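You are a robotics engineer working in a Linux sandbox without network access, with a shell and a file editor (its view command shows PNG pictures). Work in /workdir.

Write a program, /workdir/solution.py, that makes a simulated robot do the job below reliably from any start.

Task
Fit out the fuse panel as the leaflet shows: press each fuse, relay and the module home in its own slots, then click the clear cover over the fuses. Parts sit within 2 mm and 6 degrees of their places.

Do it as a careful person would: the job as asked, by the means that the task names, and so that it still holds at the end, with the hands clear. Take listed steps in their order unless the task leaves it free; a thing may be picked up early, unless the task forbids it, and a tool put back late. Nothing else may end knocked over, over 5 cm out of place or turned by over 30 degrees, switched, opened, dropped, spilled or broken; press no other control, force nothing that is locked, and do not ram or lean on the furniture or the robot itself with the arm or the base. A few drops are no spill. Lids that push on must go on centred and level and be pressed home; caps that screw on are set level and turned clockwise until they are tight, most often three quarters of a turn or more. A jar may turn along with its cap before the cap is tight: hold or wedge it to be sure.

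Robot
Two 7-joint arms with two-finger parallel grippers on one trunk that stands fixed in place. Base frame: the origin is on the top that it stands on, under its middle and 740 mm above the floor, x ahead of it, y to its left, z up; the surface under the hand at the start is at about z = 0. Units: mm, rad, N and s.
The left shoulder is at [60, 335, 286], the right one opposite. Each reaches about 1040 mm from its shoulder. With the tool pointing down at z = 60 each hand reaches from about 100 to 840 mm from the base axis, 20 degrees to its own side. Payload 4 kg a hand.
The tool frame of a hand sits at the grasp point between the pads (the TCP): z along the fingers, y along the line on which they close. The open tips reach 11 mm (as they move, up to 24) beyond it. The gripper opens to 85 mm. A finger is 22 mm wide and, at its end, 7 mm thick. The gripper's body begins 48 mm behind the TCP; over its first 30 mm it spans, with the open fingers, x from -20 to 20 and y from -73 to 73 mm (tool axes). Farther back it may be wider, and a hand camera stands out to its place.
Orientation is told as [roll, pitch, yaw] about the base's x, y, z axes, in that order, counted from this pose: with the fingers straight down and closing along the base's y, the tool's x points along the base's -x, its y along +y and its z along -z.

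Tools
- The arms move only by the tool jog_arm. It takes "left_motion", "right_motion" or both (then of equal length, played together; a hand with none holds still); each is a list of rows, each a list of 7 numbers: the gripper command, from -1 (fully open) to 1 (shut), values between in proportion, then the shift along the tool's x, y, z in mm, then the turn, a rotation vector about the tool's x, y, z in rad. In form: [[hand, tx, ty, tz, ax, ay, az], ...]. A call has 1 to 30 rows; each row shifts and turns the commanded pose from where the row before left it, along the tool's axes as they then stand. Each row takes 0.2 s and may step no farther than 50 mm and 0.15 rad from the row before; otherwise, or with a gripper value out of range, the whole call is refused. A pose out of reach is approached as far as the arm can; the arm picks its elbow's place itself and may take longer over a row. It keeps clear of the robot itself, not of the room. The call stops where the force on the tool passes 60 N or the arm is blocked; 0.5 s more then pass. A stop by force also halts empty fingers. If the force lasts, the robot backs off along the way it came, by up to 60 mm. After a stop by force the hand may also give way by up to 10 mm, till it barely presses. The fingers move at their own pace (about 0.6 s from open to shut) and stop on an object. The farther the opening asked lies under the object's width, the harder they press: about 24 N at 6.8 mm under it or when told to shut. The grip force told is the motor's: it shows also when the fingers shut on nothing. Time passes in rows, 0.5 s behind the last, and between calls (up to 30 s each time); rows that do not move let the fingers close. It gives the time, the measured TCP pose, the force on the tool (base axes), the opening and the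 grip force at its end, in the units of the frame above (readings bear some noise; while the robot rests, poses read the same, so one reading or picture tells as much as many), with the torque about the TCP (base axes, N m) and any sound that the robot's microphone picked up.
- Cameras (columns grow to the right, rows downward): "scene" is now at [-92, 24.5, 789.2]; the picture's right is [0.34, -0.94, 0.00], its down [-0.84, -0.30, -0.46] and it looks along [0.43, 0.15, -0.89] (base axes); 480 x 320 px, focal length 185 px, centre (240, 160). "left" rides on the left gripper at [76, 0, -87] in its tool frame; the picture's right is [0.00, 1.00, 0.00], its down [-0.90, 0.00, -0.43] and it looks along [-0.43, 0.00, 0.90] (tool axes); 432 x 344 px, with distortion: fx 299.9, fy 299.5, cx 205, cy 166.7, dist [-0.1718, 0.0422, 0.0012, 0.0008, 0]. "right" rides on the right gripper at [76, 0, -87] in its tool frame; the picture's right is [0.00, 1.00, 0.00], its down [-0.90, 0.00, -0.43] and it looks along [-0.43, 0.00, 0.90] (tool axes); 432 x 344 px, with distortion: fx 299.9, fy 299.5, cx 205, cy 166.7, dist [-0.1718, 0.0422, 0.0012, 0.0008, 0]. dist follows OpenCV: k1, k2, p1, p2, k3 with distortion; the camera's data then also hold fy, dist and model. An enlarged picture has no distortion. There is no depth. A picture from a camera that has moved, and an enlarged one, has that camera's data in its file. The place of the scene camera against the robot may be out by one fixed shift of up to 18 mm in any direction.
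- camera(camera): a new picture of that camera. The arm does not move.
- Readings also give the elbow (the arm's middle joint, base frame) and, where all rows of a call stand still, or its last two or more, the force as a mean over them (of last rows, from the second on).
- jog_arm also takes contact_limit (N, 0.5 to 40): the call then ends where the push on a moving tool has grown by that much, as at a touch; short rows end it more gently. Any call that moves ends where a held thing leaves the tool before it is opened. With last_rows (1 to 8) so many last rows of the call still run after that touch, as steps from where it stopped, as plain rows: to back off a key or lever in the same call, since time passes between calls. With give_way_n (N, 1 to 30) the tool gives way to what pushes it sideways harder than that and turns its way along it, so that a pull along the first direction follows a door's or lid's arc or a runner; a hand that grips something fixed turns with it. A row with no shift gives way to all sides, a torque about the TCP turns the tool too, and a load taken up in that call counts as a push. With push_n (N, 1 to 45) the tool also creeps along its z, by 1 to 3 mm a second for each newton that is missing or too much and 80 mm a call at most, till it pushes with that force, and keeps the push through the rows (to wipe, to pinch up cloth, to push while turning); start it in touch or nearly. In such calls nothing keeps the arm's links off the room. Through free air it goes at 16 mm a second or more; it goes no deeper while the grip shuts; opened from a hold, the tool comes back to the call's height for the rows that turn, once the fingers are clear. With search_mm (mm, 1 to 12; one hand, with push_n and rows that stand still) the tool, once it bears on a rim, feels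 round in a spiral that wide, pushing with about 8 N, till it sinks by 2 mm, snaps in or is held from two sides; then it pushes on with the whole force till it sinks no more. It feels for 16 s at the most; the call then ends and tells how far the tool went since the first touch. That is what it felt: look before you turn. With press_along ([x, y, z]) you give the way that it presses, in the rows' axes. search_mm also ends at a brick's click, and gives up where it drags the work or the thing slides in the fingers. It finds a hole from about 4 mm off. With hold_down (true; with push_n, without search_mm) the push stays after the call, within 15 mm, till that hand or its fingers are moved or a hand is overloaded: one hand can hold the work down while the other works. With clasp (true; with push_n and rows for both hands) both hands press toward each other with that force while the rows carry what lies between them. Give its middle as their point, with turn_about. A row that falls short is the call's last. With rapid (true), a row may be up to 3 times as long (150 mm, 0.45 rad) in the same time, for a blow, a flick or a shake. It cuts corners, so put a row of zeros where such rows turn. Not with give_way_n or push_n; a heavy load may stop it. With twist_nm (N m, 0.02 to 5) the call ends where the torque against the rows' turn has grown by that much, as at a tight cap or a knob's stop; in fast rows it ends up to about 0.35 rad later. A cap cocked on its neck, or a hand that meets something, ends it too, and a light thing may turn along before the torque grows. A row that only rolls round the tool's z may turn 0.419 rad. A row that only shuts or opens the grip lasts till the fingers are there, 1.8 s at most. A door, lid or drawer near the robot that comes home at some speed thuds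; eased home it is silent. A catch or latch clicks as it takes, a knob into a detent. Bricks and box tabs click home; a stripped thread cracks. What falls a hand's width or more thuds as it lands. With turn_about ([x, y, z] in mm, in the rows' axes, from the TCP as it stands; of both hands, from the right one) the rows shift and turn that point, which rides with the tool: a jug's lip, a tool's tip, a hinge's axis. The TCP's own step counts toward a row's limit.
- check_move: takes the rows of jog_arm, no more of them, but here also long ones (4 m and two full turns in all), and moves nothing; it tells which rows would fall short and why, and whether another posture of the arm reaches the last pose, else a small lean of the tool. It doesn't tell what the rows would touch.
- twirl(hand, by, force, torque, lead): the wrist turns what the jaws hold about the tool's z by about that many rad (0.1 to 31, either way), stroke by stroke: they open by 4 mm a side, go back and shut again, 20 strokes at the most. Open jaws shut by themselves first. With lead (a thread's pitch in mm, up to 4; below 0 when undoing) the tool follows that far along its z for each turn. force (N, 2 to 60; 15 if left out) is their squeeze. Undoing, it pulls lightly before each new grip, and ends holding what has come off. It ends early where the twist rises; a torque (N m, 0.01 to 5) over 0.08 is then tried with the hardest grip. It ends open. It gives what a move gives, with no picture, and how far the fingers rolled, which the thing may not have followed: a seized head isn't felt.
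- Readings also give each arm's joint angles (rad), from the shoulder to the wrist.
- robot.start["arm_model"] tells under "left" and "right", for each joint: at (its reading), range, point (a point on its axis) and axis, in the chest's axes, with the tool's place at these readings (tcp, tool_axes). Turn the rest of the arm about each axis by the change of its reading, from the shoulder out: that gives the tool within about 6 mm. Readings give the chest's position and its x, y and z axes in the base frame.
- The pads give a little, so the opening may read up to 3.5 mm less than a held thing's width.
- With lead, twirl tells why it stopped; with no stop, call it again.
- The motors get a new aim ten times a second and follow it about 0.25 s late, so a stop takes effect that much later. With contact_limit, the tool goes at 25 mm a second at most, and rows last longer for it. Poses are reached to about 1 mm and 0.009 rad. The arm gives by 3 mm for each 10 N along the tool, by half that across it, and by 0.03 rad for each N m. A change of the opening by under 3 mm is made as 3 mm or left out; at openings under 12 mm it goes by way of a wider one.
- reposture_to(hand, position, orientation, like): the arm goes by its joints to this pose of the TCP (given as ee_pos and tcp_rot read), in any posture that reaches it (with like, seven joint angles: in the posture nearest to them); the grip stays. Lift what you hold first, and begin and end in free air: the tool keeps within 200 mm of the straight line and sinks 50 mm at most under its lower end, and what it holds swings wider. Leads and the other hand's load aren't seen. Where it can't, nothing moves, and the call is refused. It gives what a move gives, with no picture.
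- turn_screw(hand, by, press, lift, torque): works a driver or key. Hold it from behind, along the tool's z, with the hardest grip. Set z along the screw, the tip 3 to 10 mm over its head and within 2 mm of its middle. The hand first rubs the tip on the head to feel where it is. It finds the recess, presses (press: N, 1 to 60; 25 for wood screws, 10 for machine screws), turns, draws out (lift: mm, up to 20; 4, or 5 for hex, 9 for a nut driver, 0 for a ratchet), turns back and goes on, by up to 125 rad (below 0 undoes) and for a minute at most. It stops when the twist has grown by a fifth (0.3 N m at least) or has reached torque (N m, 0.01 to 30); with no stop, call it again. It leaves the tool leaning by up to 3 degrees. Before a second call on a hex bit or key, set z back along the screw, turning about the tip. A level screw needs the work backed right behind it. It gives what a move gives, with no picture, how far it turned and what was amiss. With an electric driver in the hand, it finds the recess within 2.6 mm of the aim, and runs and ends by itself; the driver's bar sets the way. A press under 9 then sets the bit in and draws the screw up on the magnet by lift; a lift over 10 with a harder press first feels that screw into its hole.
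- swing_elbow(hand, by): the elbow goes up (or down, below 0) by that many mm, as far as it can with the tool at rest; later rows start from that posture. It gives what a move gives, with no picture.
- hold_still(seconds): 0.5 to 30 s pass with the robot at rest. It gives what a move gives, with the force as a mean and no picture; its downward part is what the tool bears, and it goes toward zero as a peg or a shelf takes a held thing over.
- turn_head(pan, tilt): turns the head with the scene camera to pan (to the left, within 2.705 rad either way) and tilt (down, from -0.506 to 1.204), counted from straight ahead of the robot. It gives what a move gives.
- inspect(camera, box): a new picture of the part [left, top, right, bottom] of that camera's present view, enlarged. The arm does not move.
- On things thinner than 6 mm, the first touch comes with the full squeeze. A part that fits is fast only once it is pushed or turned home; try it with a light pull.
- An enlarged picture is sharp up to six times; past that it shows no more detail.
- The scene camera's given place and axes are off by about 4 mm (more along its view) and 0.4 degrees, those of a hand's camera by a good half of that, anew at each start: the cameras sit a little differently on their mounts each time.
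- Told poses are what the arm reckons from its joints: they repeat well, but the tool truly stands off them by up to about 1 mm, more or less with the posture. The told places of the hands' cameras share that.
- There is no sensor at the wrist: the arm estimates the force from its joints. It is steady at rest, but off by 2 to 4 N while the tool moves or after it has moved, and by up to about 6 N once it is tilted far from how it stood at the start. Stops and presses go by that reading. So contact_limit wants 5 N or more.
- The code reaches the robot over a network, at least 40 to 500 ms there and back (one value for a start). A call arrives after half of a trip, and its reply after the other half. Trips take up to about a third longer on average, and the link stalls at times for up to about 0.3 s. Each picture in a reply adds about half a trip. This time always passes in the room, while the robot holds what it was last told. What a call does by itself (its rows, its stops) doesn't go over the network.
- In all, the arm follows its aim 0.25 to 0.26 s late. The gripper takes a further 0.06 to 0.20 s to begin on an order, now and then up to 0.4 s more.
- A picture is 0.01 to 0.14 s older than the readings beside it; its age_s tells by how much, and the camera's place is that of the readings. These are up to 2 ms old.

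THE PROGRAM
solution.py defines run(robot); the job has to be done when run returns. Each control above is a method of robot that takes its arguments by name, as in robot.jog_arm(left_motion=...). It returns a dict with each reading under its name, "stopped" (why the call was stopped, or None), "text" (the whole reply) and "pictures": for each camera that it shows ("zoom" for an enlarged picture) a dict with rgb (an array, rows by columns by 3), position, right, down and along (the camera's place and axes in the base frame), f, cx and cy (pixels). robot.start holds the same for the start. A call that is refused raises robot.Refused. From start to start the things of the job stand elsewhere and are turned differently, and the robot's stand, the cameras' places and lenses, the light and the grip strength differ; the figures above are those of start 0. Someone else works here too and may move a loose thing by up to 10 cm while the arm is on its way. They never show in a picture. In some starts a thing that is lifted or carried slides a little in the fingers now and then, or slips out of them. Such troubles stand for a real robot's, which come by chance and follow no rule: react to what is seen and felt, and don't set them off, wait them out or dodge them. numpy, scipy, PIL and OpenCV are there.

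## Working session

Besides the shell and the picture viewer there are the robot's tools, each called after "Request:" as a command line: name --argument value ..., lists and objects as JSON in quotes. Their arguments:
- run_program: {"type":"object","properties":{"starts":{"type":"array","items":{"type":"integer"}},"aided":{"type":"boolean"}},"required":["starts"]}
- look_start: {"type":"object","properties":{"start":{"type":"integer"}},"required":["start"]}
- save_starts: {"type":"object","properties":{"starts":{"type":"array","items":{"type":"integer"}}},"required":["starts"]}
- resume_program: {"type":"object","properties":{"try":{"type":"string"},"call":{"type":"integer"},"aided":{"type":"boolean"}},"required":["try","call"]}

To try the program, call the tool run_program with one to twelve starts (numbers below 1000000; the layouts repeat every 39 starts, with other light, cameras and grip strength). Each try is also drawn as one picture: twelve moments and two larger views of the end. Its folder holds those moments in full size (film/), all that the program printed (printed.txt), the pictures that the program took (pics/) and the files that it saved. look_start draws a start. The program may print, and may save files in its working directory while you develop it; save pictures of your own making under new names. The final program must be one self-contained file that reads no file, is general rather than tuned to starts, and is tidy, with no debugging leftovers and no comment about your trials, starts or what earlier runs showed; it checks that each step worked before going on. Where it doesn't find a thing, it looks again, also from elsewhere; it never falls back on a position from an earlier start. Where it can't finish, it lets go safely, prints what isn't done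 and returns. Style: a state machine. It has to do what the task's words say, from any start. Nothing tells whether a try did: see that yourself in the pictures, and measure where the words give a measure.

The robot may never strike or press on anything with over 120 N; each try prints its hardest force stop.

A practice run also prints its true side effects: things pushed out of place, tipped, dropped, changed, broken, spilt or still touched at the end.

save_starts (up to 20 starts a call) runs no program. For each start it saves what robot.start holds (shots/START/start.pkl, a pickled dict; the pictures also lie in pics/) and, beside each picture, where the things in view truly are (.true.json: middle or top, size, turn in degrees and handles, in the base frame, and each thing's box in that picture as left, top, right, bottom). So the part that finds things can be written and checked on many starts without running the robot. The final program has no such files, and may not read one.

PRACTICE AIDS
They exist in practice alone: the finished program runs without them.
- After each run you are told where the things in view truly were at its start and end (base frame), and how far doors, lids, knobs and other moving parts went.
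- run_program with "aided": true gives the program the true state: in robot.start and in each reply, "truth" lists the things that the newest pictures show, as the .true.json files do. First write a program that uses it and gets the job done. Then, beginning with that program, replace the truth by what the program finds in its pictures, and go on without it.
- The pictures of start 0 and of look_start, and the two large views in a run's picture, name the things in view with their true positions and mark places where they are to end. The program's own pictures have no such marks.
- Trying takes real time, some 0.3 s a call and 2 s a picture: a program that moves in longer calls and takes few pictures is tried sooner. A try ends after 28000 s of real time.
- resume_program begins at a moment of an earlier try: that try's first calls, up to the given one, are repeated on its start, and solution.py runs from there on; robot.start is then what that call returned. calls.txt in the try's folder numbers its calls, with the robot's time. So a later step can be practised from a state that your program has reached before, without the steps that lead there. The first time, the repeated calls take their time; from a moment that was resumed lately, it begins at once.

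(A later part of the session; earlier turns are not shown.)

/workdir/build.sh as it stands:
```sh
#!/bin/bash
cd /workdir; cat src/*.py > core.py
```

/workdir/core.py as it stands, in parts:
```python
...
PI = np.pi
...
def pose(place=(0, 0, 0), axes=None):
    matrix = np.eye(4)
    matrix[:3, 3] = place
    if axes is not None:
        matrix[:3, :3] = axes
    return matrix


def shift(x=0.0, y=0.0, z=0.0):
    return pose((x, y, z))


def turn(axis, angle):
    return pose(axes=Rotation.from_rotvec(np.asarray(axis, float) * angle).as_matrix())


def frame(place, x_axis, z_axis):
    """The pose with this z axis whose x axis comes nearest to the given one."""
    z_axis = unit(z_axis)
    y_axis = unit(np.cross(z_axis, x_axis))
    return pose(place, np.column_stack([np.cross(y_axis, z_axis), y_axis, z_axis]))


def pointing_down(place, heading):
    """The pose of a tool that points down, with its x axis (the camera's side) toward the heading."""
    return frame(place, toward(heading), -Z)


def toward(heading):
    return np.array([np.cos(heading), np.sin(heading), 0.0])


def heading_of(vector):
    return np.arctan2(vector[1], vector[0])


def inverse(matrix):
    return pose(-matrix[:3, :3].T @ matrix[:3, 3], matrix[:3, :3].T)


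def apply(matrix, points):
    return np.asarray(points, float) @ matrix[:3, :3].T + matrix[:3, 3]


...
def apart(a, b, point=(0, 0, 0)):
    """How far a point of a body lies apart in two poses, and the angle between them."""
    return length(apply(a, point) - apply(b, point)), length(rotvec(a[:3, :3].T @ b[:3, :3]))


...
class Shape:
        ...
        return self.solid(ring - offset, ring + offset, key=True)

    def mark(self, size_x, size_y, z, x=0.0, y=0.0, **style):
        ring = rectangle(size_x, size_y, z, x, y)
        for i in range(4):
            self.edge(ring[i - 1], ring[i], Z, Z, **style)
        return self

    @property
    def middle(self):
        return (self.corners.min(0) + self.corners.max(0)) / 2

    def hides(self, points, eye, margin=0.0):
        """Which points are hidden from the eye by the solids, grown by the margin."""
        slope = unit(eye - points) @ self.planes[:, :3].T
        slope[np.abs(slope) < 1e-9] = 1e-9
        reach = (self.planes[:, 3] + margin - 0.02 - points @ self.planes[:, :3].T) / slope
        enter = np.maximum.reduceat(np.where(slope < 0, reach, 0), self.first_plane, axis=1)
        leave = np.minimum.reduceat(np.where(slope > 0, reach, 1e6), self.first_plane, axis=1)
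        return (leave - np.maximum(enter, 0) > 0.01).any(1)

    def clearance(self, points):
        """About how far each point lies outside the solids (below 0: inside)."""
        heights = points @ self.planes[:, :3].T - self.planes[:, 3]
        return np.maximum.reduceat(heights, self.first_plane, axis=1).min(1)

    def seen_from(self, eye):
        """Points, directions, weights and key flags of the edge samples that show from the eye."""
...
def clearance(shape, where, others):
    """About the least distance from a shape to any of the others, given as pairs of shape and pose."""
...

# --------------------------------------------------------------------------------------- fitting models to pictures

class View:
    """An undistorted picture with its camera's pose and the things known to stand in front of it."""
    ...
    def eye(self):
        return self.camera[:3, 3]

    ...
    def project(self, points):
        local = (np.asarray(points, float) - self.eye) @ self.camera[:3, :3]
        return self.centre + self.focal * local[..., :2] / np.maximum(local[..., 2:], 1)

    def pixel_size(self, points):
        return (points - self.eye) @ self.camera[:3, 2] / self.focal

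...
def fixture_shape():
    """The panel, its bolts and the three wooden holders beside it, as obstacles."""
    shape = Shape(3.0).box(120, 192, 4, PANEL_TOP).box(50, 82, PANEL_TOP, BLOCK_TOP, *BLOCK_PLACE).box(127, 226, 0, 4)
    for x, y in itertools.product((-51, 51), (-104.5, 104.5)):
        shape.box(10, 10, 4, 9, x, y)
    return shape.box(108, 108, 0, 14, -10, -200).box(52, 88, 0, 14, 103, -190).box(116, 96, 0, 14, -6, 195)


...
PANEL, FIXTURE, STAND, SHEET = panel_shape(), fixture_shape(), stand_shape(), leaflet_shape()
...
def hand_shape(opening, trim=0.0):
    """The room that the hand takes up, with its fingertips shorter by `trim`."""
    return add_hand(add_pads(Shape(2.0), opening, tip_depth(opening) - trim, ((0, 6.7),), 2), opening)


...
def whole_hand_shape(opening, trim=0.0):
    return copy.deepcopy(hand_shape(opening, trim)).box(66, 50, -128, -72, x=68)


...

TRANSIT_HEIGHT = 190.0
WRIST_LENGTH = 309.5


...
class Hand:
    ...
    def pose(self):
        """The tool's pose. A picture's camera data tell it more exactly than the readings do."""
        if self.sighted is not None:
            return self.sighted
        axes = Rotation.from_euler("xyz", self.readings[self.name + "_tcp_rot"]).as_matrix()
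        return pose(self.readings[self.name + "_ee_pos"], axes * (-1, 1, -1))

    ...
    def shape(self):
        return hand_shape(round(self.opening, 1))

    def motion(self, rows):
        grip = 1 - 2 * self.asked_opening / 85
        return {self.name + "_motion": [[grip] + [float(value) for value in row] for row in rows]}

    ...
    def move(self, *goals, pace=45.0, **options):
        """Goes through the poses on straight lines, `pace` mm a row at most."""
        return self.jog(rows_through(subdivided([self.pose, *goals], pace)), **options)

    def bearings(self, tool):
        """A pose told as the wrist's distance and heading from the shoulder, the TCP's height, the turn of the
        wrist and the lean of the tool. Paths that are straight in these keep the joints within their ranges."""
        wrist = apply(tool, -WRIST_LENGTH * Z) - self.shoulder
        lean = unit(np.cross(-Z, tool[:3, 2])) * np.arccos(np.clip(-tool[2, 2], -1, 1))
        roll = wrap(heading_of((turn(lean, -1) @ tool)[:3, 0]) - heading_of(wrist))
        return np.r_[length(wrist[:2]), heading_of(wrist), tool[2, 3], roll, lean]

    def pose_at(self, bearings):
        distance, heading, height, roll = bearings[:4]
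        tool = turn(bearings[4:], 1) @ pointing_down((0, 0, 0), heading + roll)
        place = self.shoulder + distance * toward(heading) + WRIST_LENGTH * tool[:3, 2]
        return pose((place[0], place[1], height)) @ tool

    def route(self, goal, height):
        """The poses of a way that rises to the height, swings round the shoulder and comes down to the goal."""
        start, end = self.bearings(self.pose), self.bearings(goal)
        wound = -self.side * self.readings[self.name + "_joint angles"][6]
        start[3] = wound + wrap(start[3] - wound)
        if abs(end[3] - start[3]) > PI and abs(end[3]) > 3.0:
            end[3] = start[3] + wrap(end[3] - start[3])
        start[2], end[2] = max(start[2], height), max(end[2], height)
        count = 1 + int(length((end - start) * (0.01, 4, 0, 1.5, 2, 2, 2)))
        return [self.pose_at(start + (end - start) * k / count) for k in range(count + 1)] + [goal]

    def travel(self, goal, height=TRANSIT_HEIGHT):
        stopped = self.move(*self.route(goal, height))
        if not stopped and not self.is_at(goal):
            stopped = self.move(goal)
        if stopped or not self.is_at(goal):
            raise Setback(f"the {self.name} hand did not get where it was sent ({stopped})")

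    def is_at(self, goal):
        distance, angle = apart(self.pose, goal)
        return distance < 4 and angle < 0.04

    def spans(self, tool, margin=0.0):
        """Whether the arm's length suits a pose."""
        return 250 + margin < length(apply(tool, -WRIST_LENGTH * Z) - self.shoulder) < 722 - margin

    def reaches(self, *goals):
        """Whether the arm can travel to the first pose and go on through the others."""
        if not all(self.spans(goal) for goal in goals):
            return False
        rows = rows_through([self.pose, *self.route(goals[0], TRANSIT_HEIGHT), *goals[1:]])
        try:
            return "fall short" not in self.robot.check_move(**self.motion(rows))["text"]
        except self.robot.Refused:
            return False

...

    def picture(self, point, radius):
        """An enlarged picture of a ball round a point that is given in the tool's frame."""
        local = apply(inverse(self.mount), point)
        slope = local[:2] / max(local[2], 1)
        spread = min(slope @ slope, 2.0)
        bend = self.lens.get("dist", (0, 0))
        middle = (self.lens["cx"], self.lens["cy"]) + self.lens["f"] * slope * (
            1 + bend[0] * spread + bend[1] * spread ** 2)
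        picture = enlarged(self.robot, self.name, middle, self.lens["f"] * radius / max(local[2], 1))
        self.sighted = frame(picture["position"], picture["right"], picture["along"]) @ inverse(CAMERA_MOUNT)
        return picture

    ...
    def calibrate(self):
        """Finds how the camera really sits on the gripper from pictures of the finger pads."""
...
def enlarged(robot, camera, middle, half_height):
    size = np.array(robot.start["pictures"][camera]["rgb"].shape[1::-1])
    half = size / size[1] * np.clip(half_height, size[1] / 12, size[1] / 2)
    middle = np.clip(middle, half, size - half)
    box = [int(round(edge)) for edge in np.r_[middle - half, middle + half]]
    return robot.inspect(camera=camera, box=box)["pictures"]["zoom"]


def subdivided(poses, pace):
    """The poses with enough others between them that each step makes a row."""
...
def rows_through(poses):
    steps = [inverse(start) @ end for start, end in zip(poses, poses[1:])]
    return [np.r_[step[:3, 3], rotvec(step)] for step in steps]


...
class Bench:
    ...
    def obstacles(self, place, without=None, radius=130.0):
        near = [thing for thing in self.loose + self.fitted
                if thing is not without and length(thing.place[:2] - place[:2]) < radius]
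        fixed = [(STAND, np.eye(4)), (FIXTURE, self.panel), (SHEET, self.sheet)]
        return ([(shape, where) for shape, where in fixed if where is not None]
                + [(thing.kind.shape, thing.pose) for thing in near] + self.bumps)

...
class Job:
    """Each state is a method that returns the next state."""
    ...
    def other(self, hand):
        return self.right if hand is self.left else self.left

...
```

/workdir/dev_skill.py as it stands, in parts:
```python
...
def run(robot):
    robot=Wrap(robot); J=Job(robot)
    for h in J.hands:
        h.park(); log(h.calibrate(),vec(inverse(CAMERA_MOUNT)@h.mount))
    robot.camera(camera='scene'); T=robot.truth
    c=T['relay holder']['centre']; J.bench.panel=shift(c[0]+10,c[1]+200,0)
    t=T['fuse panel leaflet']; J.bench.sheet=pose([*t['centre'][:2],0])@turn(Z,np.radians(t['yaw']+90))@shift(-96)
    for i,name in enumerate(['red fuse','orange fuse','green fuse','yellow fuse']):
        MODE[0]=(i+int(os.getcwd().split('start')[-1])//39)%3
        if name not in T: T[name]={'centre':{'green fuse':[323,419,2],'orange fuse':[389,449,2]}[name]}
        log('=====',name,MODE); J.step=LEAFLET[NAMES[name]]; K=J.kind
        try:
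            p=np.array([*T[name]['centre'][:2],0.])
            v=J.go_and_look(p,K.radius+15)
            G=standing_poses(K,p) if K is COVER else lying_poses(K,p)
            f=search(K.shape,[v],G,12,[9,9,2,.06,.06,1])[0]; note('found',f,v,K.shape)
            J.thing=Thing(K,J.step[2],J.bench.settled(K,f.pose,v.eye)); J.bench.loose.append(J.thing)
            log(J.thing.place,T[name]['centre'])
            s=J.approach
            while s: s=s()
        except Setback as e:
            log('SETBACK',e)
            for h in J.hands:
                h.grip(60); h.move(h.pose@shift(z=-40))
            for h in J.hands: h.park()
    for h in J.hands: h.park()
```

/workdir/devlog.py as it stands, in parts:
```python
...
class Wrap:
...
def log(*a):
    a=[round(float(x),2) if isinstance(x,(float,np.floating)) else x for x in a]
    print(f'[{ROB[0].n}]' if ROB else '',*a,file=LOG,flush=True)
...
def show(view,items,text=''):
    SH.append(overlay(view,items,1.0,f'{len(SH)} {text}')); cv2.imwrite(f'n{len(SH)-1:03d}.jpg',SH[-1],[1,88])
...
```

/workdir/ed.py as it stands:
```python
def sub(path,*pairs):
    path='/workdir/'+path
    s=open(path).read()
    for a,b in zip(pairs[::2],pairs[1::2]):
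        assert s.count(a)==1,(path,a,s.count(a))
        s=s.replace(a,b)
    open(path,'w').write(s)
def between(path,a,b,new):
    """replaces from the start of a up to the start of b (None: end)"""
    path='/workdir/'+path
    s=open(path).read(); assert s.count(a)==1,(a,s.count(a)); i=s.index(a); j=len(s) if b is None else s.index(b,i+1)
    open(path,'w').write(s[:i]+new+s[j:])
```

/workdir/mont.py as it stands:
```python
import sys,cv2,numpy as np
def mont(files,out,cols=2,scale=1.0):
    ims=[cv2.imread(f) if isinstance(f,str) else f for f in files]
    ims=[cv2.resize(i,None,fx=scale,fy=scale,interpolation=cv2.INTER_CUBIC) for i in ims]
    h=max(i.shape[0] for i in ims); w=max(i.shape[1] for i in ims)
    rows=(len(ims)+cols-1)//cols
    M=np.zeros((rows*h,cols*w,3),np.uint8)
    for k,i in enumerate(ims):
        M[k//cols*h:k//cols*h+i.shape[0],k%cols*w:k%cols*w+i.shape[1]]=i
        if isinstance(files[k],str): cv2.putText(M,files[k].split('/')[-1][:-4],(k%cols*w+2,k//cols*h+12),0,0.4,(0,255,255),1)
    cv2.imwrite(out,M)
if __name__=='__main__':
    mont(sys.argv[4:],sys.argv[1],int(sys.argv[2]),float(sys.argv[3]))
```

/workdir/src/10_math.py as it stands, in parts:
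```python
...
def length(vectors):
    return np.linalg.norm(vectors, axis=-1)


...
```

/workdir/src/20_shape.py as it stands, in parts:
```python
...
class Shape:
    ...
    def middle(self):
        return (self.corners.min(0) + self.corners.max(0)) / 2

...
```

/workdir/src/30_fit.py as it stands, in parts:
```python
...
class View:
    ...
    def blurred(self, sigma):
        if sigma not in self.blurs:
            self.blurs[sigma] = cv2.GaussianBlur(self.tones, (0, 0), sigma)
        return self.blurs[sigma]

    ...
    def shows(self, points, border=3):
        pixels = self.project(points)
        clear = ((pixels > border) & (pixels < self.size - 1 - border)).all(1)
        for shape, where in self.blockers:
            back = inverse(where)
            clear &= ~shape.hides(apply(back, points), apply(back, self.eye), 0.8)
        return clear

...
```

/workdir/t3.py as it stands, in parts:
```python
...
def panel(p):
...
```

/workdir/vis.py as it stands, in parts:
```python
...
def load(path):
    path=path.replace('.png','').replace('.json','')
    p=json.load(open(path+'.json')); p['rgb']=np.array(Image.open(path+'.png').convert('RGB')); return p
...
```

```bash
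cd /workdir && python - <<'E'
from ed import *
sub('src/50_hand.py',
'''TRANSIT_HEIGHT = 190.0
WRIST_LENGTH = 309.5
''','''WRIST_LENGTH, ARM_LENGTH = 309.5, 722.0
JOINT_STIFFNESS = np.array([1.2e6] * 4 + [3e5] * 3)
''',
'''    def motion(self, rows):''','''    @property
    def give(self):
        """How far, and which way, the tool yields to each newton that pushes it up."""
        model, bent, joints = self.robot.start["arm_model"][self.name], np.eye(4), []
        for angle, at, point, axis in zip(self.readings[self.name + "_joint angles"], model["at"],
                                          np.array(model["point"]), model["axis"]):
            joints.append((apply(bent, point), bent[:3, :3] @ axis))
            bent = bent @ pose(point) @ turn(axis, angle - at) @ pose(-point)
        levers = np.array([np.cross(axis, apply(bent, model["tcp"]) - point) for point, axis in joints])
        return levers.T @ (levers[:, 2] / JOINT_STIFFNESS) + 0.32 * Z

    def motion(self, rows):''',
'''        start[2], end[2] = max(start[2], height), max(end[2], height)
''','''        for bearings in (start, end):
            bearings[2] = max(bearings[2], height)
            rise = apply(self.pose_at(bearings), -WRIST_LENGTH * Z)[2] - self.shoulder[2]
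            bearings[0] = min(bearings[0], np.sqrt(ARM_LENGTH ** 2 - rise ** 2))
''',
'''    def travel(self, goal, height=TRANSIT_HEIGHT):
        stopped = self.move(*self.route(goal, height))
''','''    def travel(self, route):
        goal = route[-1]
        stopped = self.move(*route)
''',
'< 722 - margin','< ARM_LENGTH - margin')
between('src/50_hand.py','    def reaches(self','    def picture(','''    def reaches(self, route):
        """Whether the arm can go through these poses."""
        try:
            rows = rows_through([self.pose, *route])
            return "fall short" not in self.robot.check_move(**self.motion(rows))["text"]
        except self.robot.Refused:
            return False

''')
sub('src/40_models.py','''"""The panel, its bolts and the three wooden holders beside it, as obstacles."""''','''"""The panel, its bolts and the three wooden holders beside it."""''')
E
./build.sh
cat > solution.py <<'E'
import sys,os; sys.path.insert(0,'/workdir')
from core import *
from devlog import *
def run(robot):
    robot=Wrap(robot); J=Job(robot); D={}
    for h in J.hands: h.travel(h.route(h.rest,300)); h.calibrate()
    p=robot.camera(camera='scene')['pictures']['scene']; T=robot.truth; D['scene']=p
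    c=np.array(T['relay holder']['centre'])+(10,200,-7); v=View(p,frame(p['position'],p['right'],p['along']))
    for k,q,r in(('zp',c,150),('zl',c+(340,0,130),330)):
        D[k]=enlarged(robot,'scene',v.project(q),r/v.pixel_size(q))
    t=T['fuse panel leaflet']; sheet=pose([*t['centre'][:2],0])@turn(Z,np.radians(t['yaw']+90))@shift(-96)
    D['sweeps']=[]; J.bench.panel=pose(c); J.bench.sheet=sheet
    for y in(300,100,-100,-300):
        for x in(90,270,450):
            place=np.array([x,c[1]+y,0.]); found=[]
            for hand,standoff,roll in itertools.product(J.hands,(50,-10,120),np.arange(-3,5)*PI/4):
                hd=heading_of(place-hand.shoulder)+roll
                tool=pointing_down(place+standoff*toward(hd)+Z*200,hd)
                if hand.spans(tool,10): found.append((.3*abs(roll)+.02*abs(standoff-50)+apart(hand.pose,tool)[0]/300,hand,tool))
            for _,hand,tool in sorted(found,key=lambda e:e[0]):
                ob=J.bench.obstacles(place)
                if STAND.hides(place[None]+2*Z,apply(tool,hand.mount[:3,3]))[0] or clearance(whole_hand_shape(85),tool,ob)<20: continue
                o=J.other(hand)
                if not o.is_at(o.rest): o.travel(o.route(o.rest,300))
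                r=hand.route(tool,200)
                if min(clearance(whole_hand_shape(85),w,ob) for w in subdivided(r,45))<20: r=hand.route(tool,300)
                if hand.reaches(r):
                    hand.travel(r); pic=hand.picture(apply(inverse(hand.pose),place),150)
                    D['sweeps'].append((place,pic,hand.pose,hand.mount,hand.name)); break
            else: log('none',place)
    D['truth']=robot.truth; D['panel']=c
    pickle.dump(D,open('data.pkl','wb'))
E
```

```text
(no output)
```

Request:
run_program --starts '[1,3,4,7,9,11,14,19]' --aided true

```text
start 1: the program ran to its end; ended at 61 s after 54 calls; force stops 0; side effects: none; picture: runs/018_start1/film.png
truly, at the start (base frame, mm): red fuse middle [372.0, 97.0, 2.0], turned -154.0 degrees; orange fuse middle [385.0, 243.0, 2.0], turned -85.0 degrees; blue fuse middle [348.0, 468.0, 2.0], turned -121.0 degrees; purple fuse middle [423.0, 159.0, 2.0], turned -137.0 degrees; black relay middle [174.0, 266.0, 14.0], turned -60.0 degrees; blue relay middle [413.0, 45.0, 14.0], turned 172.0 degrees; black relay middle [271.0, -167.0, 14.0], turned 115.0 degrees; flasher relay middle [508.0, -54.0, 15.0], turned 127.0 degrees; ignition module middle [380.0, 315.0, 12.0], turned -96.0 degrees; fuse cover middle [24.0, 214.0, 18.0], turned -90.0 degrees; ignition holder middle [377.0, -52.0, 7.0], turned -90.0 degrees; relay holder middle [264.0, -62.0, 7.0], turned -90.0 degrees; fuse panel leaflet middle [589.0, 201.0, 133.0], turned -89.0 degrees; fuse holder middle [268.0, 333.0, 7.0], turned -90.0 degrees; red banded input gear middle [312.0, -252.0, 10.0], turned -90.0 degrees; input shaft middle [442.0, -325.0, 59.0], turned -90.0 degrees
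truly, at the end (base frame, mm): orange fuse middle [385.0, 243.0, 2.0], turned -85.0 degrees; blue fuse middle [348.0, 468.0, 2.0], turned -121.0 degrees; black relay middle [174.0, 266.0, 14.0], turned -60.0 degrees; blue relay middle [413.0, 45.0, 14.0], turned 172.0 degrees; black relay middle [271.0, -167.0, 14.0], turned 115.0 degrees; flasher relay middle [508.0, -54.0, 15.0], turned 127.0 degrees; ignition module middle [380.0, 315.0, 12.0], turned -96.0 degrees; fuse cover middle [24.0, 214.0, 18.0], turned -90.0 degrees; input shaft middle [442.0, -325.0, 59.0], turned -90.0 degrees; output shaft middle [442.0, -379.0, 59.0], turned -90.0 degrees; shaft block middle [442.0, -352.0, 12.0], turned -90.0 degrees; yellow banded input gear middle [357.0, -317.0, 10.0], turned -90.0 degrees; red banded input gear middle [312.0, -252.0, 10.0], turned -90.0 degrees; ignition holder middle [377.0, -52.0, 7.0], turned -90.0 degrees; blue banded input gear middle [267.0, -322.0, 10.0], turned -90.0 degrees; ball bearing middle [347.0, -397.0, 5.0], turned -90.0 degrees

start 3: the program crashed; ended at 27 s after 18 calls; force stops 0; side effects: none; picture: runs/018_start3/film.png
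truly, at the start (base frame, mm): orange fuse middle [413.0, 431.0, 2.0], turned 16.0 degrees; green fuse middle [231.0, 226.0, 8.0], turned 25.0 degrees; purple fuse middle [374.0, 574.0, 2.0], turned -71.0 degrees; black relay middle [444.0, 160.0, 14.0], turned 45.0 degrees; blue relay middle [429.0, 257.0, 14.0], turned -146.0 degrees; black relay middle [441.0, 95.0, 14.0], turned 78.0 degrees; flasher relay middle [142.0, 115.0, 15.0], turned 77.0 degrees; ignition module middle [429.0, 342.0, 12.0], turned 102.0 degrees; fuse cover middle [430.0, 602.0, 18.0], turned 114.0 degrees; input shaft middle [442.0, -125.0, 59.0], turned -90.0 degrees; red banded input gear middle [312.0, -52.0, 10.0], turned -90.0 degrees; ignition holder middle [377.0, 148.0, 7.0], turned -90.0 degrees; yellow banded input gear middle [357.0, -117.0, 10.0], turned -90.0 degrees; output shaft middle [442.0, -179.0, 59.0], turned -90.0 degrees; relay holder middle [264.0, 138.0, 7.0], turned -90.0 degrees; shaft block middle [442.0, -152.0, 12.0], turned -90.0 degrees
truly, at the end (base frame, mm): orange fuse middle [413.0, 431.0, 2.0], turned 16.0 degrees; green fuse middle [231.0, 226.0, 8.0], turned 25.0 degrees; yellow fuse middle [183.0, 240.0, 2.0], turned -133.0 degrees; purple fuse middle [374.0, 574.0, 2.0], turned -71.0 degrees; black relay middle [444.0, 160.0, 14.0], turned 45.0 degrees; blue relay middle [429.0, 257.0, 14.0], turned -146.0 degrees; black relay middle [441.0, 95.0, 14.0], turned 78.0 degrees; flasher relay middle [142.0, 115.0, 15.0], turned 77.0 degrees; ignition module middle [429.0, 342.0, 12.0], turned 102.0 degrees; fuse cover middle [430.0, 602.0, 18.0], turned 114.0 degrees; fuse holder middle [268.0, 533.0, 7.0], turned -90.0 degrees; yellow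 banded output gear middle [272.0, -612.0, 10.0], turned -90.0 degrees; blue banded output gear middle [267.0, -507.0, 10.0], turned -90.0 degrees; white banded output gear middle [372.0, -517.0, 10.0], turned -90.0 degrees; bearing plate middle [462.0, -536.0, 6.0], turned -90.0 degrees
Traceback (most recent call last):
  File "solution.py", line 11, in run
    t=T['fuse panel leaflet']; sheet=pose([*t['centre'][:2],0])@turn(Z,np.radians(t['yaw']+90))@shift(-96)
      ~^^^^^^^^^^^^^^^^^^^^^^
KeyError: 'fuse panel leaflet'

start 4: the program ran to its end; ended at 63 s after 54 calls; force stops 0; side effects: none; picture: runs/018_start4/film.png
truly, at the start (base frame, mm): red fuse middle [358.0, 293.0, 2.0], turned -28.0 degrees; green fuse middle [250.0, 204.0, 6.0], turned -128.0 degrees; purple fuse middle [87.0, 96.0, 2.0], turned 67.0 degrees; black relay middle [84.0, -39.0, 14.0], turned 50.0 degrees; blue relay middle [327.0, -190.0, 14.0], turned -87.0 degrees; black relay middle [55.0, -142.0, 14.0], turned 51.0 degrees; flasher relay middle [401.0, 3.0, 15.0], turned -115.0 degrees; ignition module middle [317.0, 77.0, 12.0], turned 85.0 degrees; fuse cover middle [350.0, 193.0, 18.0], turned 73.0 degrees; ignition holder middle [327.0, -102.0, 7.0], turned -90.0 degrees; relay holder middle [214.0, -112.0, 7.0], turned -90.0 degrees; fuse panel leaflet middle [552.0, 135.0, 133.0], turned -88.0 degrees; input shaft middle [392.0, -375.0, 59.0], turned -90.0 degrees; red banded input gear middle [262.0, -302.0, 10.0], turned -90.0 degrees; fuse holder middle [218.0, 283.0, 7.0], turned -90.0 degrees
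truly, at the end (base frame, mm): red fuse middle [358.0, 293.0, 2.0], turned -28.0 degrees; purple fuse middle [87.0, 96.0, 2.0], turned 67.0 degrees; black relay middle [84.0, -39.0, 14.0], turned 50.0 degrees; blue relay middle [327.0, -190.0, 14.0], turned -87.0 degrees; black relay middle [55.0, -142.0, 14.0], turned 51.0 degrees; flasher relay middle [401.0, 3.0, 15.0], turned -115.0 degrees; ignition module middle [317.0, 77.0, 12.0], turned 85.0 degrees; fuse cover middle [350.0, 193.0, 18.0], turned 73.0 degrees; input shaft middle [392.0, -375.0, 59.0], turned -90.0 degrees; ignition holder middle [327.0, -102.0, 7.0], turned -90.0 degrees; output shaft middle [392.0, -429.0, 59.0], turned -90.0 degrees; shaft block middle [392.0, -402.0, 12.0], turned -90.0 degrees; yellow banded input gear middle [307.0, -367.0, 10.0], turned -90.0 degrees; red banded input gear middle [262.0, -302.0, 10.0], turned -90.0 degrees; relay holder middle [214.0, -112.0, 7.0], turned -90.0 degrees; fuse panel leaflet middle [552.0, 135.0, 133.0], turned -88.0 degrees

start 7: the program crashed; ended at 21 s after 18 calls; force stops 0; side effects: none; picture: runs/018_start7/film.png
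truly, at the start (base frame, mm): red fuse middle [224.0, 126.0, 2.0], turned -45.0 degrees; orange fuse middle [367.0, -267.0, 2.0], turned -171.0 degrees; green fuse middle [372.0, 16.0, 2.0], turned -52.0 degrees; yellow fuse middle [379.0, -85.0, 2.0], turned -142.0 degrees; blue fuse middle [21.0, -140.0, 2.0], turned 3.0 degrees; black relay middle [83.0, -219.0, 14.0], turned -76.0 degrees; blue relay middle [406.0, -223.0, 14.0], turned 90.0 degrees; black relay middle [311.0, -219.0, 14.0], turned 22.0 degrees; flasher relay middle [304.0, -286.0, 15.0], turned -151.0 degrees; ignition module middle [314.0, -401.0, 31.0], turned -86.0 degrees; fuse cover middle [371.0, 114.0, 18.0], turned 18.0 degrees; ignition holder middle [314.0, -401.0, 7.0], turned -86.0 degrees; input shaft middle [392.0, -675.0, 59.0], turned -90.0 degrees; red banded input gear middle [262.0, -602.0, 10.0], turned -90.0 degrees; output shaft middle [392.0, -729.0, 59.0], turned -90.0 degrees; relay holder middle [214.0, -412.0, 7.0], turned -90.0 degrees
truly, at the end (base frame, mm): red fuse middle [224.0, 126.0, 2.0], turned -45.0 degrees; orange fuse middle [367.0, -267.0, 2.0], turned -171.0 degrees; green fuse middle [372.0, 16.0, 2.0], turned -52.0 degrees; yellow fuse middle [379.0, -85.0, 2.0], turned -142.0 degrees; blue fuse middle [21.0, -140.0, 2.0], turned 3.0 degrees; purple fuse middle [194.0, -98.0, 6.0], turned 2.0 degrees; black relay middle [83.0, -219.0, 14.0], turned -76.0 degrees; blue relay middle [406.0, -223.0, 14.0], turned 90.0 degrees; black relay middle [311.0, -219.0, 14.0], turned 22.0 degrees; flasher relay middle [304.0, -286.0, 15.0], turned -151.0 degrees; ignition module middle [314.0, -401.0, 31.0], turned -86.0 degrees; fuse cover middle [371.0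, 114.0, 18.0], turned 18.0 degrees; input shaft middle [392.0, -675.0, 59.0], turned -90.0 degrees; output shaft middle [392.0, -729.0, 59.0], turned -90.0 degrees; red banded input gear middle [262.0, -602.0, 10.0], turned -90.0 degrees; yellow banded input gear middle [307.0, -667.0, 10.0], turned -90.0 degrees
Traceback (most recent call last):
  File "solution.py", line 11, in run
    t=T['fuse panel leaflet']; sheet=pose([*t['centre'][:2],0])@turn(Z,np.radians(t['yaw']+90))@shift(-96)
      ~^^^^^^^^^^^^^^^^^^^^^^
KeyError: 'fuse panel leaflet'

start 9: the program crashed; ended at 21 s after 16 calls; force stops 0; side effects: none; picture: runs/018_start9/film.png
truly, at the start (base frame, mm): red fuse middle [413.0, 63.0, 2.0], turned -169.0 degrees; green fuse middle [351.0, 440.0, 2.0], turned -110.0 degrees; yellow fuse middle [383.0, 25.0, 2.0], turned -144.0 degrees; blue fuse middle [463.0, 160.0, 2.0], turned -109.0 degrees; purple fuse middle [468.0, 306.0, 2.0], turned 87.0 degrees; black relay middle [133.0, -35.0, 14.0], turned -95.0 degrees; blue relay middle [399.0, 142.0, 14.0], turned 114.0 degrees; black relay middle [467.0, -79.0, 14.0], turned 41.0 degrees; flasher relay middle [460.0, -164.0, 15.0], turned 179.0 degrees; ignition module middle [220.0, -207.0, 12.0], turned -64.0 degrees; fuse cover middle [402.0, 227.0, 18.0], turned -5.0 degrees; input shaft middle [442.0, -325.0, 59.0], turned -90.0 degrees; output shaft middle [442.0, -379.0, 59.0], turned -90.0 degrees; shaft block middle [442.0, -352.0, 12.0], turned -90.0 degrees; yellow banded input gear middle [357.0, -317.0, 10.0], turned -90.0 degrees; fuse panel leaflet middle [612.0, 25.0, 133.0], turned -89.0 degrees
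truly, at the end (base frame, mm): red fuse middle [413.0, 63.0, 2.0], turned -169.0 degrees; green fuse middle [351.0, 440.0, 2.0], turned -110.0 degrees; yellow fuse middle [383.0, 25.0, 2.0], turned -144.0 degrees; blue fuse middle [463.0, 160.0, 2.0], turned -109.0 degrees; purple fuse middle [468.0, 306.0, 2.0], turned 87.0 degrees; black relay middle [133.0, -35.0, 14.0], turned -95.0 degrees; blue relay middle [399.0, 142.0, 14.0], turned 114.0 degrees; black relay middle [467.0, -79.0, 14.0], turned 41.0 degrees; flasher relay middle [460.0, -164.0, 15.0], turned 179.0 degrees; ignition module middle [220.0, -207.0, 12.0], turned -64.0 degrees; fuse cover middle [402.0, 227.0, 18.0], turned -5.0 degrees; output shaft middle [442.0, -379.0, 59.0], turned -90.0 degrees; blue banded output gear middle [267.0, -707.0, 10.0], turned -90.0 degrees; large knurled nut middle [432.0, -467.0, 8.0], turned 180.0 degrees; white banded output gear middle [372.0, -717.0, 10.0], turned -90.0 degrees; ball bearing middle [347.0, -397.0, 5.0], turned -90.0 degrees
Traceback (most recent call last):
  File "solution.py", line 8, in run
    c=np.array(T['relay holder']['centre'])+(10,200,-7); v=View(p,frame(p['position'],p['right'],p['along']))
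               ~^^^^^^^^^^^^^^^^
KeyError: 'relay holder'

start 11: the program ran to its end; ended at 65 s after 54 calls; force stops 0; side effects: none; picture: runs/018_start11/film.png
truly, at the start (base frame, mm): red fuse middle [385.0, 216.0, 2.0], turned -157.0 degrees; orange fuse middle [309.0, 618.0, 2.0], turned 140.0 degrees; green fuse middle [398.0, 435.0, 2.0], turned 149.0 degrees; purple fuse middle [433.0, 568.0, 2.0], turned 103.0 degrees; black relay middle [460.0, 139.0, 14.0], turned 105.0 degrees; blue relay middle [462.0, 208.0, 14.0], turned -53.0 degrees; black relay middle [434.0, 272.0, 14.0], turned -3.0 degrees; flasher relay middle [444.0, 400.0, 15.0], turned 108.0 degrees; ignition module middle [375.0, 354.0, 12.0], turned -98.0 degrees; fuse panel leaflet middle [615.0, 446.0, 133.0], turned -84.0 degrees; fuse holder middle [268.0, 533.0, 7.0], turned -90.0 degrees; input shaft middle [442.0, -125.0, 59.0], turned -90.0 degrees; ignition holder middle [377.0, 148.0, 7.0], turned -90.0 degrees; red banded input gear middle [312.0, -52.0, 10.0], turned -90.0 degrees; relay holder middle [264.0, 138.0, 7.0], turned -90.0 degrees; output shaft middle [442.0, -179.0, 59.0], turned -90.0 degrees
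truly, at the end (base frame, mm): red fuse middle [385.0, 216.0, 2.0], turned -157.0 degrees; orange fuse middle [309.0, 618.0, 2.0], turned 140.0 degrees; green fuse middle [398.0, 435.0, 2.0], turned 149.0 degrees; purple fuse middle [433.0, 568.0, 2.0], turned 103.0 degrees; black relay middle [460.0, 139.0, 14.0], turned 105.0 degrees; blue relay middle [462.0, 208.0, 14.0], turned -53.0 degrees; black relay middle [434.0, 272.0, 14.0], turned -3.0 degrees; flasher relay middle [444.0, 400.0, 15.0], turned 108.0 degrees; ignition module middle [375.0, 354.0, 12.0], turned -98.0 degrees; input shaft middle [442.0, -125.0, 59.0], turned -90.0 degrees; output shaft middle [442.0, -179.0, 59.0], turned -90.0 degrees; shaft block middle [442.0, -152.0, 12.0], turned -90.0 degrees; ignition holder middle [377.0, 148.0, 7.0], turned -90.0 degrees; yellow banded input gear middle [357.0, -117.0, 10.0], turned -90.0 degrees; red banded input gear middle [312.0, -52.0, 10.0], turned -90.0 degrees; ball bearing middle [347.0, -197.0, 5.0], turned -90.0 degrees

start 14: the program ran to its end; ended at 59 s after 54 calls; force stops 0; side effects: none; picture: runs/018_start14/film.png
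truly, at the start (base frame, mm): red fuse middle [395.0, 453.0, 2.0], turned 115.0 degrees; orange fuse middle [466.0, 290.0, 2.0], turned 121.0 degrees; green fuse middle [485.0, 224.0, 2.0], turned -10.0 degrees; blue fuse middle [246.0, 92.0, 18.0], turned 90.0 degrees; black relay middle [174.0, -184.0, 14.0], turned -169.0 degrees; blue relay middle [430.0, 33.0, 14.0], turned 37.0 degrees; black relay middle [381.0, 157.0, 14.0], turned 143.0 degrees; flasher relay middle [372.0, 65.0, 15.0], turned -176.0 degrees; ignition module middle [461.0, 149.0, 12.0], turned 99.0 degrees; fuse cover middle [390.0, 266.0, 18.0], turned 45.0 degrees; ignition holder middle [377.0, -52.0, 7.0], turned -90.0 degrees; relay holder middle [264.0, -62.0, 7.0], turned -90.0 degrees; fuse panel leaflet middle [623.0, 168.0, 133.0], turned -94.0 degrees; red banded input gear middle [312.0, -252.0, 10.0], turned -90.0 degrees; fuse holder middle [268.0, 333.0, 7.0], turned -90.0 degrees; input shaft middle [442.0, -325.0, 59.0], turned -90.0 degrees
truly, at the end (base frame, mm): red fuse middle [395.0, 453.0, 2.0], turned 115.0 degrees; orange fuse middle [466.0, 290.0, 2.0], turned 121.0 degrees; green fuse middle [485.0, 224.0, 2.0], turned -10.0 degrees; black relay middle [174.0, -184.0, 14.0], turned -169.0 degrees; blue relay middle [430.0, 33.0, 14.0], turned 37.0 degrees; black relay middle [381.0, 157.0, 14.0], turned 143.0 degrees; flasher relay middle [372.0, 65.0, 15.0], turned -176.0 degrees; ignition module middle [461.0, 149.0, 12.0], turned 99.0 degrees; fuse cover middle [390.0, 266.0, 18.0], turned 45.0 degrees; input shaft middle [442.0, -325.0, 59.0], turned -90.0 degrees; output shaft middle [442.0, -379.0, 59.0], turned -90.0 degrees; shaft block middle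 [442.0, -352.0, 12.0], turned -90.0 degrees; yellow banded input gear middle [357.0, -317.0, 10.0], turned -90.0 degrees; red banded input gear middle [312.0, -252.0, 10.0], turned -90.0 degrees; ignition holder middle [377.0, -52.0, 7.0], turned -90.0 degrees; blue banded input gear middle [267.0, -322.0, 10.0], turned -90.0 degrees

start 19: the program ran to its end; ended at 79 s after 54 calls; force stops 0; side effects: none; picture: runs/018_start19/film.png
truly, at the start (base frame, mm): orange fuse middle [386.0, 252.0, 2.0], turned 45.0 degrees; green fuse middle [374.0, 150.0, 2.0], turned -173.0 degrees; blue fuse middle [455.0, 57.0, 2.0], turned -4.0 degrees; black relay middle [401.0, 96.0, 14.0], turned -167.0 degrees; blue relay middle [109.0, 52.0, 14.0], turned 64.0 degrees; black relay middle [427.0, 155.0, 14.0], turned 22.0 degrees; flasher relay middle [453.0, -22.0, 15.0], turned 114.0 degrees; ignition module middle [418.0, -153.0, 12.0], turned 47.0 degrees; fuse cover middle [447.0, 342.0, 18.0], turned 81.0 degrees; ignition holder middle [377.0, -52.0, 7.0], turned -90.0 degrees; relay holder middle [264.0, -62.0, 7.0], turned -90.0 degrees; fuse panel leaflet middle [597.0, 148.0, 133.0], turned -90.0 degrees; fuse holder middle [268.0, 333.0, 7.0], turned -90.0 degrees; red banded input gear middle [312.0, -252.0, 10.0], turned -90.0 degrees; input shaft middle [442.0, -325.0, 59.0], turned -90.0 degrees; yellow banded input gear middle [357.0, -317.0, 10.0], turned -90.0 degrees
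truly, at the end (base frame, mm): orange fuse middle [386.0, 252.0, 2.0], turned 45.0 degrees; green fuse middle [374.0, 150.0, 2.0], turned -173.0 degrees; blue fuse middle [455.0, 57.0, 2.0], turned -4.0 degrees; purple fuse middle [222.0, 21.0, 6.0], turned -175.0 degrees; black relay middle [401.0, 96.0, 14.0], turned -167.0 degrees; blue relay middle [109.0, 52.0, 14.0], turned 64.0 degrees; black relay middle [427.0, 155.0, 14.0], turned 22.0 degrees; flasher relay middle [453.0, -22.0, 15.0], turned 114.0 degrees; ignition module middle [418.0, -153.0, 12.0], turned 47.0 degrees; fuse cover middle [447.0, 342.0, 18.0], turned 81.0 degrees; input shaft middle [442.0, -325.0, 59.0], turned -90.0 degrees; output shaft middle [442.0, -379.0, 59.0], turned -90.0 degrees; shaft block middle [442.0, -352.0, 12.0], turned -90.0 degrees; yellow banded input gear middle [357.0, -317.0, 10.0], turned -90.0 degrees; red banded input gear middle [312.0, -252.0, 10.0], turned -90.0 degrees; ignition holder middle [377.0, -52.0, 7.0], turned -90.0 degrees
```

```bash
cd /workdir && cat runs/018_start*/log.txt | cut -c1-200; python - <<'E'
from vis import *
D=pickle.load(open('runs/018_start4/data.pkl','rb')); E=pickle.load(open('runs/018_start19/data.pkl','rb'))
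ims=[s[1]['rgb'][...,::-1] for s in D['sweeps']]+[s[1]['rgb'][...,::-1] for s in E['sweeps'][:6]]+[E['zp']['rgb'][...,::-1],E['zl']['rgb'][...,::-1]]
mont(ims,'v/a.png',5,.72)
E
```

```text
(no output)
```

View /workdir/v/a.png

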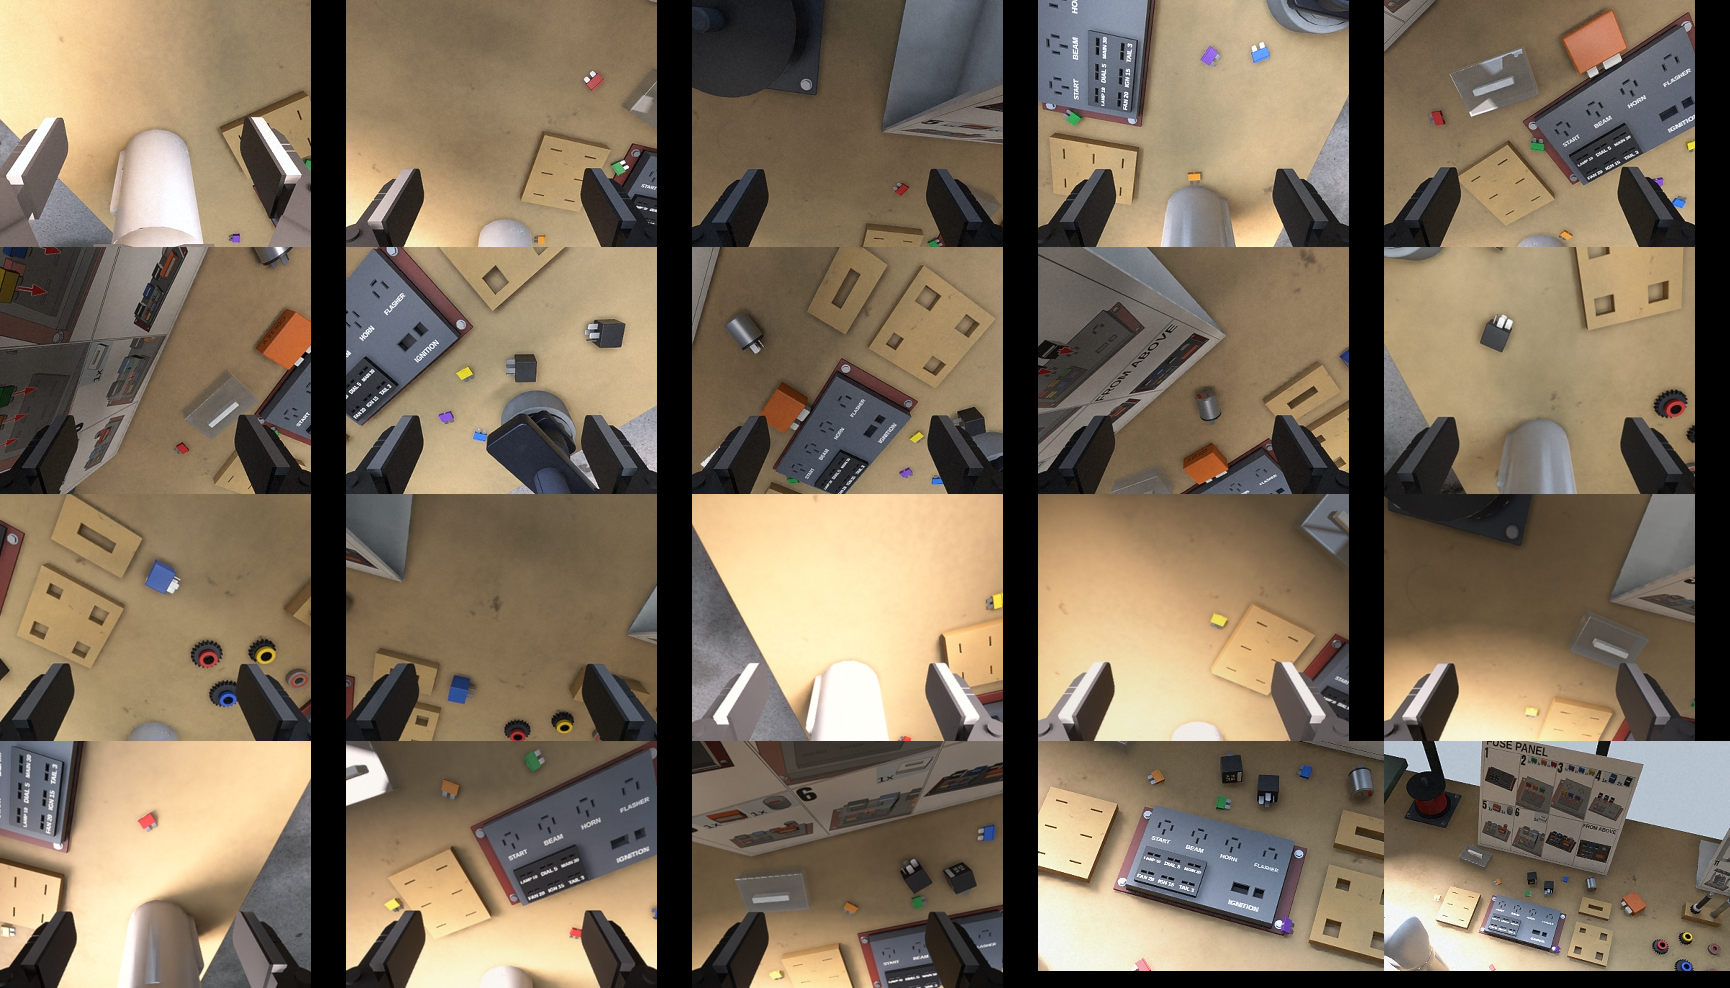

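```bash
cd /workdir
cat > src/65_spot.py <<'E'


# ------------------------------------------------------------------------------------------------- spotting the parts

def top_view(view, middle, radius, step, height):
    """A picture's tones as seen from straight above, the points that they belong to, and which of these show."""
    offsets = np.arange(-radius, radius + 1, step)
    points = np.stack([*np.meshgrid(offsets, offsets), np.zeros((len(offsets),) * 2)], -1) + (*middle[:2], height)
    tones = cv2.remap(view.blurred(1.2), view.project(points).astype(np.float32), None, cv2.INTER_LINEAR)
    coarse = points[::3, ::3]
    shown = view.shows(coarse.reshape(-1, 3)).reshape(coarse.shape[:2])
    return tones, points, shown.repeat(3, 0).repeat(3, 1)[:len(offsets), :len(offsets)]


def peaks(scores, least, apart_by):
    """The cells that beat all others near them, the best first."""
    best = cv2.dilate(scores.astype(np.float32), np.ones((2 * apart_by + 1,) * 2))
    cells = np.argwhere((scores.astype(np.float32) >= best) & (scores > least))
    return sorted(map(tuple, cells), key=lambda cell: -scores[cell])


def spots(view, middle, radius, size, height):
    """Places whose colour differs from all that lies about `size` mm round them, as pairs of contrast and place."""
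    step, cells = size / 8, 8
    tones, points, shown = top_view(view, middle, radius + size, step, height)
    tones = cv2.GaussianBlur(tones * np.float32((0.3, 1, 1)), (0, 0), 1.2)
    contrasts = []
    for angle in np.arange(12) * PI / 6:
        roll = np.round(cells * toward(angle)[:2]).astype(int)
        contrast = length(tones - np.roll(tones, roll, (0, 1)))
        contrasts.append(np.where(np.roll(shown, roll, (0, 1)), contrast, np.inf))
    contrasts = np.sort(contrasts, 0)
    scores = np.where(shown & np.isfinite(contrasts[8]), (contrasts[0] + contrasts[1]) / 2, 0)
    scores, points = scores[cells:-cells, cells:-cells], points[cells:-cells, cells:-cells]
    return [(scores[cell], points[cell]) for cell in peaks(scores, 0.1, 5)]
E
./build.sh
cat > t5.py <<'E'
from vis import *
import time
PARTS=('fuse','relay','module')
for s in (1,4,11,14,19):
    D=pickle.load(open(f'runs/018_start{s}/data.pkl','rb')); T=D['truth']; t=T['fuse panel leaflet']
    sheet=pose([*t['centre'][:2],0])@turn(Z,np.radians(t['yaw']+90))@shift(-96)
    P={n:np.array(t['centre']) for n,t in T.items() if any(k in n for k in PARTS) and 'holder' not in n and 'leaflet' not in n}
    hit={n:[] for n in P}; false=[]; t0=time.time()
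    for place,pic,tool,mount,name in D['sweeps']:
        v=View(pic,tool@mount,[(hand_shape(85),tool),(STAND,np.eye(4)),(SHEET,sheet)])
        for k,(size,h) in enumerate(((18,5),(32,20),(60,20))):
            for c,p in spots(v,place,125,size,h):
                n=min(P,key=lambda n:length(P[n][:2]-p[:2])); d=length(P[n][:2]-p[:2])
                want=2 if 'cover' in n or 'module' in n else 0 if 'fuse' in n else 1
                if d<(14,24,40)[want]:
                    if k==want: hit[n].append(f'{c:.2f}/{d:.0f}')
                else: false.append((round(float(c),2),k,*(p[:2]-D['panel'][:2]).astype(int).tolist()))
    print(s,len(P),round(time.time()-t0,1),{n:' '.join(h) for n,h in hit.items()}); print('   false',len(false),sorted(false)[::-1][:14])
E
python t5.py
```

```text
1 12 0.2 {'red fuse': '0.93/5 0.95/5', 'orange fuse': '0.59/4 0.50/4', 'blue fuse': '1.02/4 1.35/3', 'purple fuse': '0.78/4 0.92/2', 'black relay0': '0.50/3 0.46/3', 'blue relay': '0.14/20 1.16/8', 'black relay1': '0.41/6', 'flasher relay': '0.43/1 0.38/5', 'ignition module': '0.57/21 0.65/11 0.75/8 0.75/13', 'fuse cover': '0.26/9', 'yellow fuse': '0.55/6', 'green fuse': '1.06/4 1.14/3'}
   false 120 [(0.82, 1, -101, 75), (0.53, 2, 88, 332), (0.45, 1, 111, -25), (0.4, 2, 51, -200), (0.39, 1, 39, -397), (0.39, 0, 120, -74), (0.38, 1, 51, -393), (0.34, 2, -99, 72), (0.31, 2, -84, 222), (0.31, 2, -309, 22), (0.31, 0, 118, 218), (0.29, 0, 80, 215), (0.29, 0, 39, -389), (0.28, 2, 36, -387)]
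4 12 0.2 {'red fuse': '0.62/3 1.01/1 1.02/3 1.12/3', 'green fuse': '1.23/5', 'purple fuse': '0.94/4 1.05/4', 'black relay0': '0.37/5', 'blue relay': '1.06/5 1.19/5', 'black relay1': '0.41/5 0.40/4', 'flasher relay': '0.18/9 0.41/4', 'ignition module': '0.34/9 0.61/34 0.78/21 0.88/14', 'fuse cover': '0.30/6 0.26/13', 'orange fuse': '0.79/4', 'blue fuse': '1.15/4 1.28/5', 'yellow fuse': '1.14/4'}
   false 119 [(0.84, 1, 141, 191), (0.6, 1, 41, -381), (0.6, 1, -147, 167), (0.4, 2, 41, -387), (0.34, 2, 146, 212), (0.33, 1, 125, 15), (0.32, 2, 108, -200), (0.31, 1, -7, 103), (0.3, 0, 40, -389), (0.28, 2, -124, -7), (0.28, 1, 113, -49), (0.28, 0, 121, 18), (0.28, 0, 121, 17), (0.27, 1, -39, -109)]
11 12 0.2 {'red fuse': '0.72/5 0.89/5', 'orange fuse': '0.44/6', 'green fuse': '0.52/5 0.92/5', 'purple fuse': '0.87/5 0.36/6', 'black relay0': '0.42/2 0.42/6', 'blue relay': '0.97/5', 'black relay1': '0.42/1', 'flasher relay': '0.36/3', 'ignition module': '0.53/6 0.81/13 0.82/8 0.83/5', 'yellow fuse': '0.64/5 1.02/5', 'blue fuse': '1.52/3 1.59/3 0.23/12 0.12/13', 'fuse cover': '0.26/8 0.29/18 0.34/4 0.22/19'}
   false 131 [(1.2, 1, -101, 47), (1.14, 1, -117, 51), (0.96, 1, -121, 23), (0.93, 1, -101, 23), (0.73, 1, -105, 295), (0.63, 1, 51, -389), (0.51, 1, 51, 291), (0.37, 1, 75, 47), (0.35, 0, 156, -119), (0.35, 0, 62, 42), (0.34, 2, 51, -380), (0.34, 2, -106, 295), (0.33, 0, 60, -2), (0.32, 0, 57, 26)]
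14 12 0.2 {'red fuse': '0.52/4 0.97/5', 'orange fuse': '0.53/4', 'green fuse': '0.78/1', 'blue fuse': '1.02/14', 'black relay0': '0.39/1 0.46/3', 'blue relay': '1.09/1', 'black relay1': '0.23/16 0.43/4 0.47/4 0.43/6', 'flasher relay': '0.44/1 0.43/5', 'ignition module': '0.34/23 0.82/7', 'fuse cover': '0.34/4 0.28/7', 'purple fuse': '0.99/2', 'yellow fuse': '0.79/3 1.13/3'}
   false 131 [(0.7, 1, 135, 319), (0.4, 2, -84, 182), (0.39, 1, 39, -397), (0.39, 0, 127, -105), (0.38, 2, -106, 72), (0.36, 1, 51, -389), (0.36, 0, 136, -119), (0.34, 0, 136, -85), (0.33, 1, 219, -17), (0.31, 1, 63, -221), (0.3, 2, 36, -387), (0.27, 0, 39, -389), (0.26, 2, 283, 250), (0.26, 2, -84, 200)]
19 12 0.2 {'orange fuse': '0.51/3 0.60/5', 'green fuse': '0.81/4 1.05/4 0.90/2 1.09/2', 'blue fuse': '1.43/5', 'black relay0': '0.34/8 0.39/5', 'blue relay': '1.13/3', 'black relay1': '0.38/3 0.39/3', 'flasher relay': '0.37/4 0.14/19', 'ignition module': '0.22/39 0.63/12', 'fuse cover': '0.29/10 0.31/10', 'yellow fuse': '0.53/3', 'red fuse': '0.87/3', 'purple fuse': '0.27/10 0.78/2'}
   false 143 [(0.42, 1, 127, 107), (0.41, 1, 43, -385), (0.39, 2, -84, 222), (0.38, 2, 111, 0), (0.35, 2, 51, -200), (0.34, 0, 15, -220), (0.34, 0, -43, -220), (0.32, 2, 36, -387), (0.3, 1, 51, -389), (0.3, 0, 152, -251), (0.3, 0, 39, -386), (0.28, 2, 66, 72), (0.28, 0, -48, 103), (0.27, 1, 143, -333)]
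```

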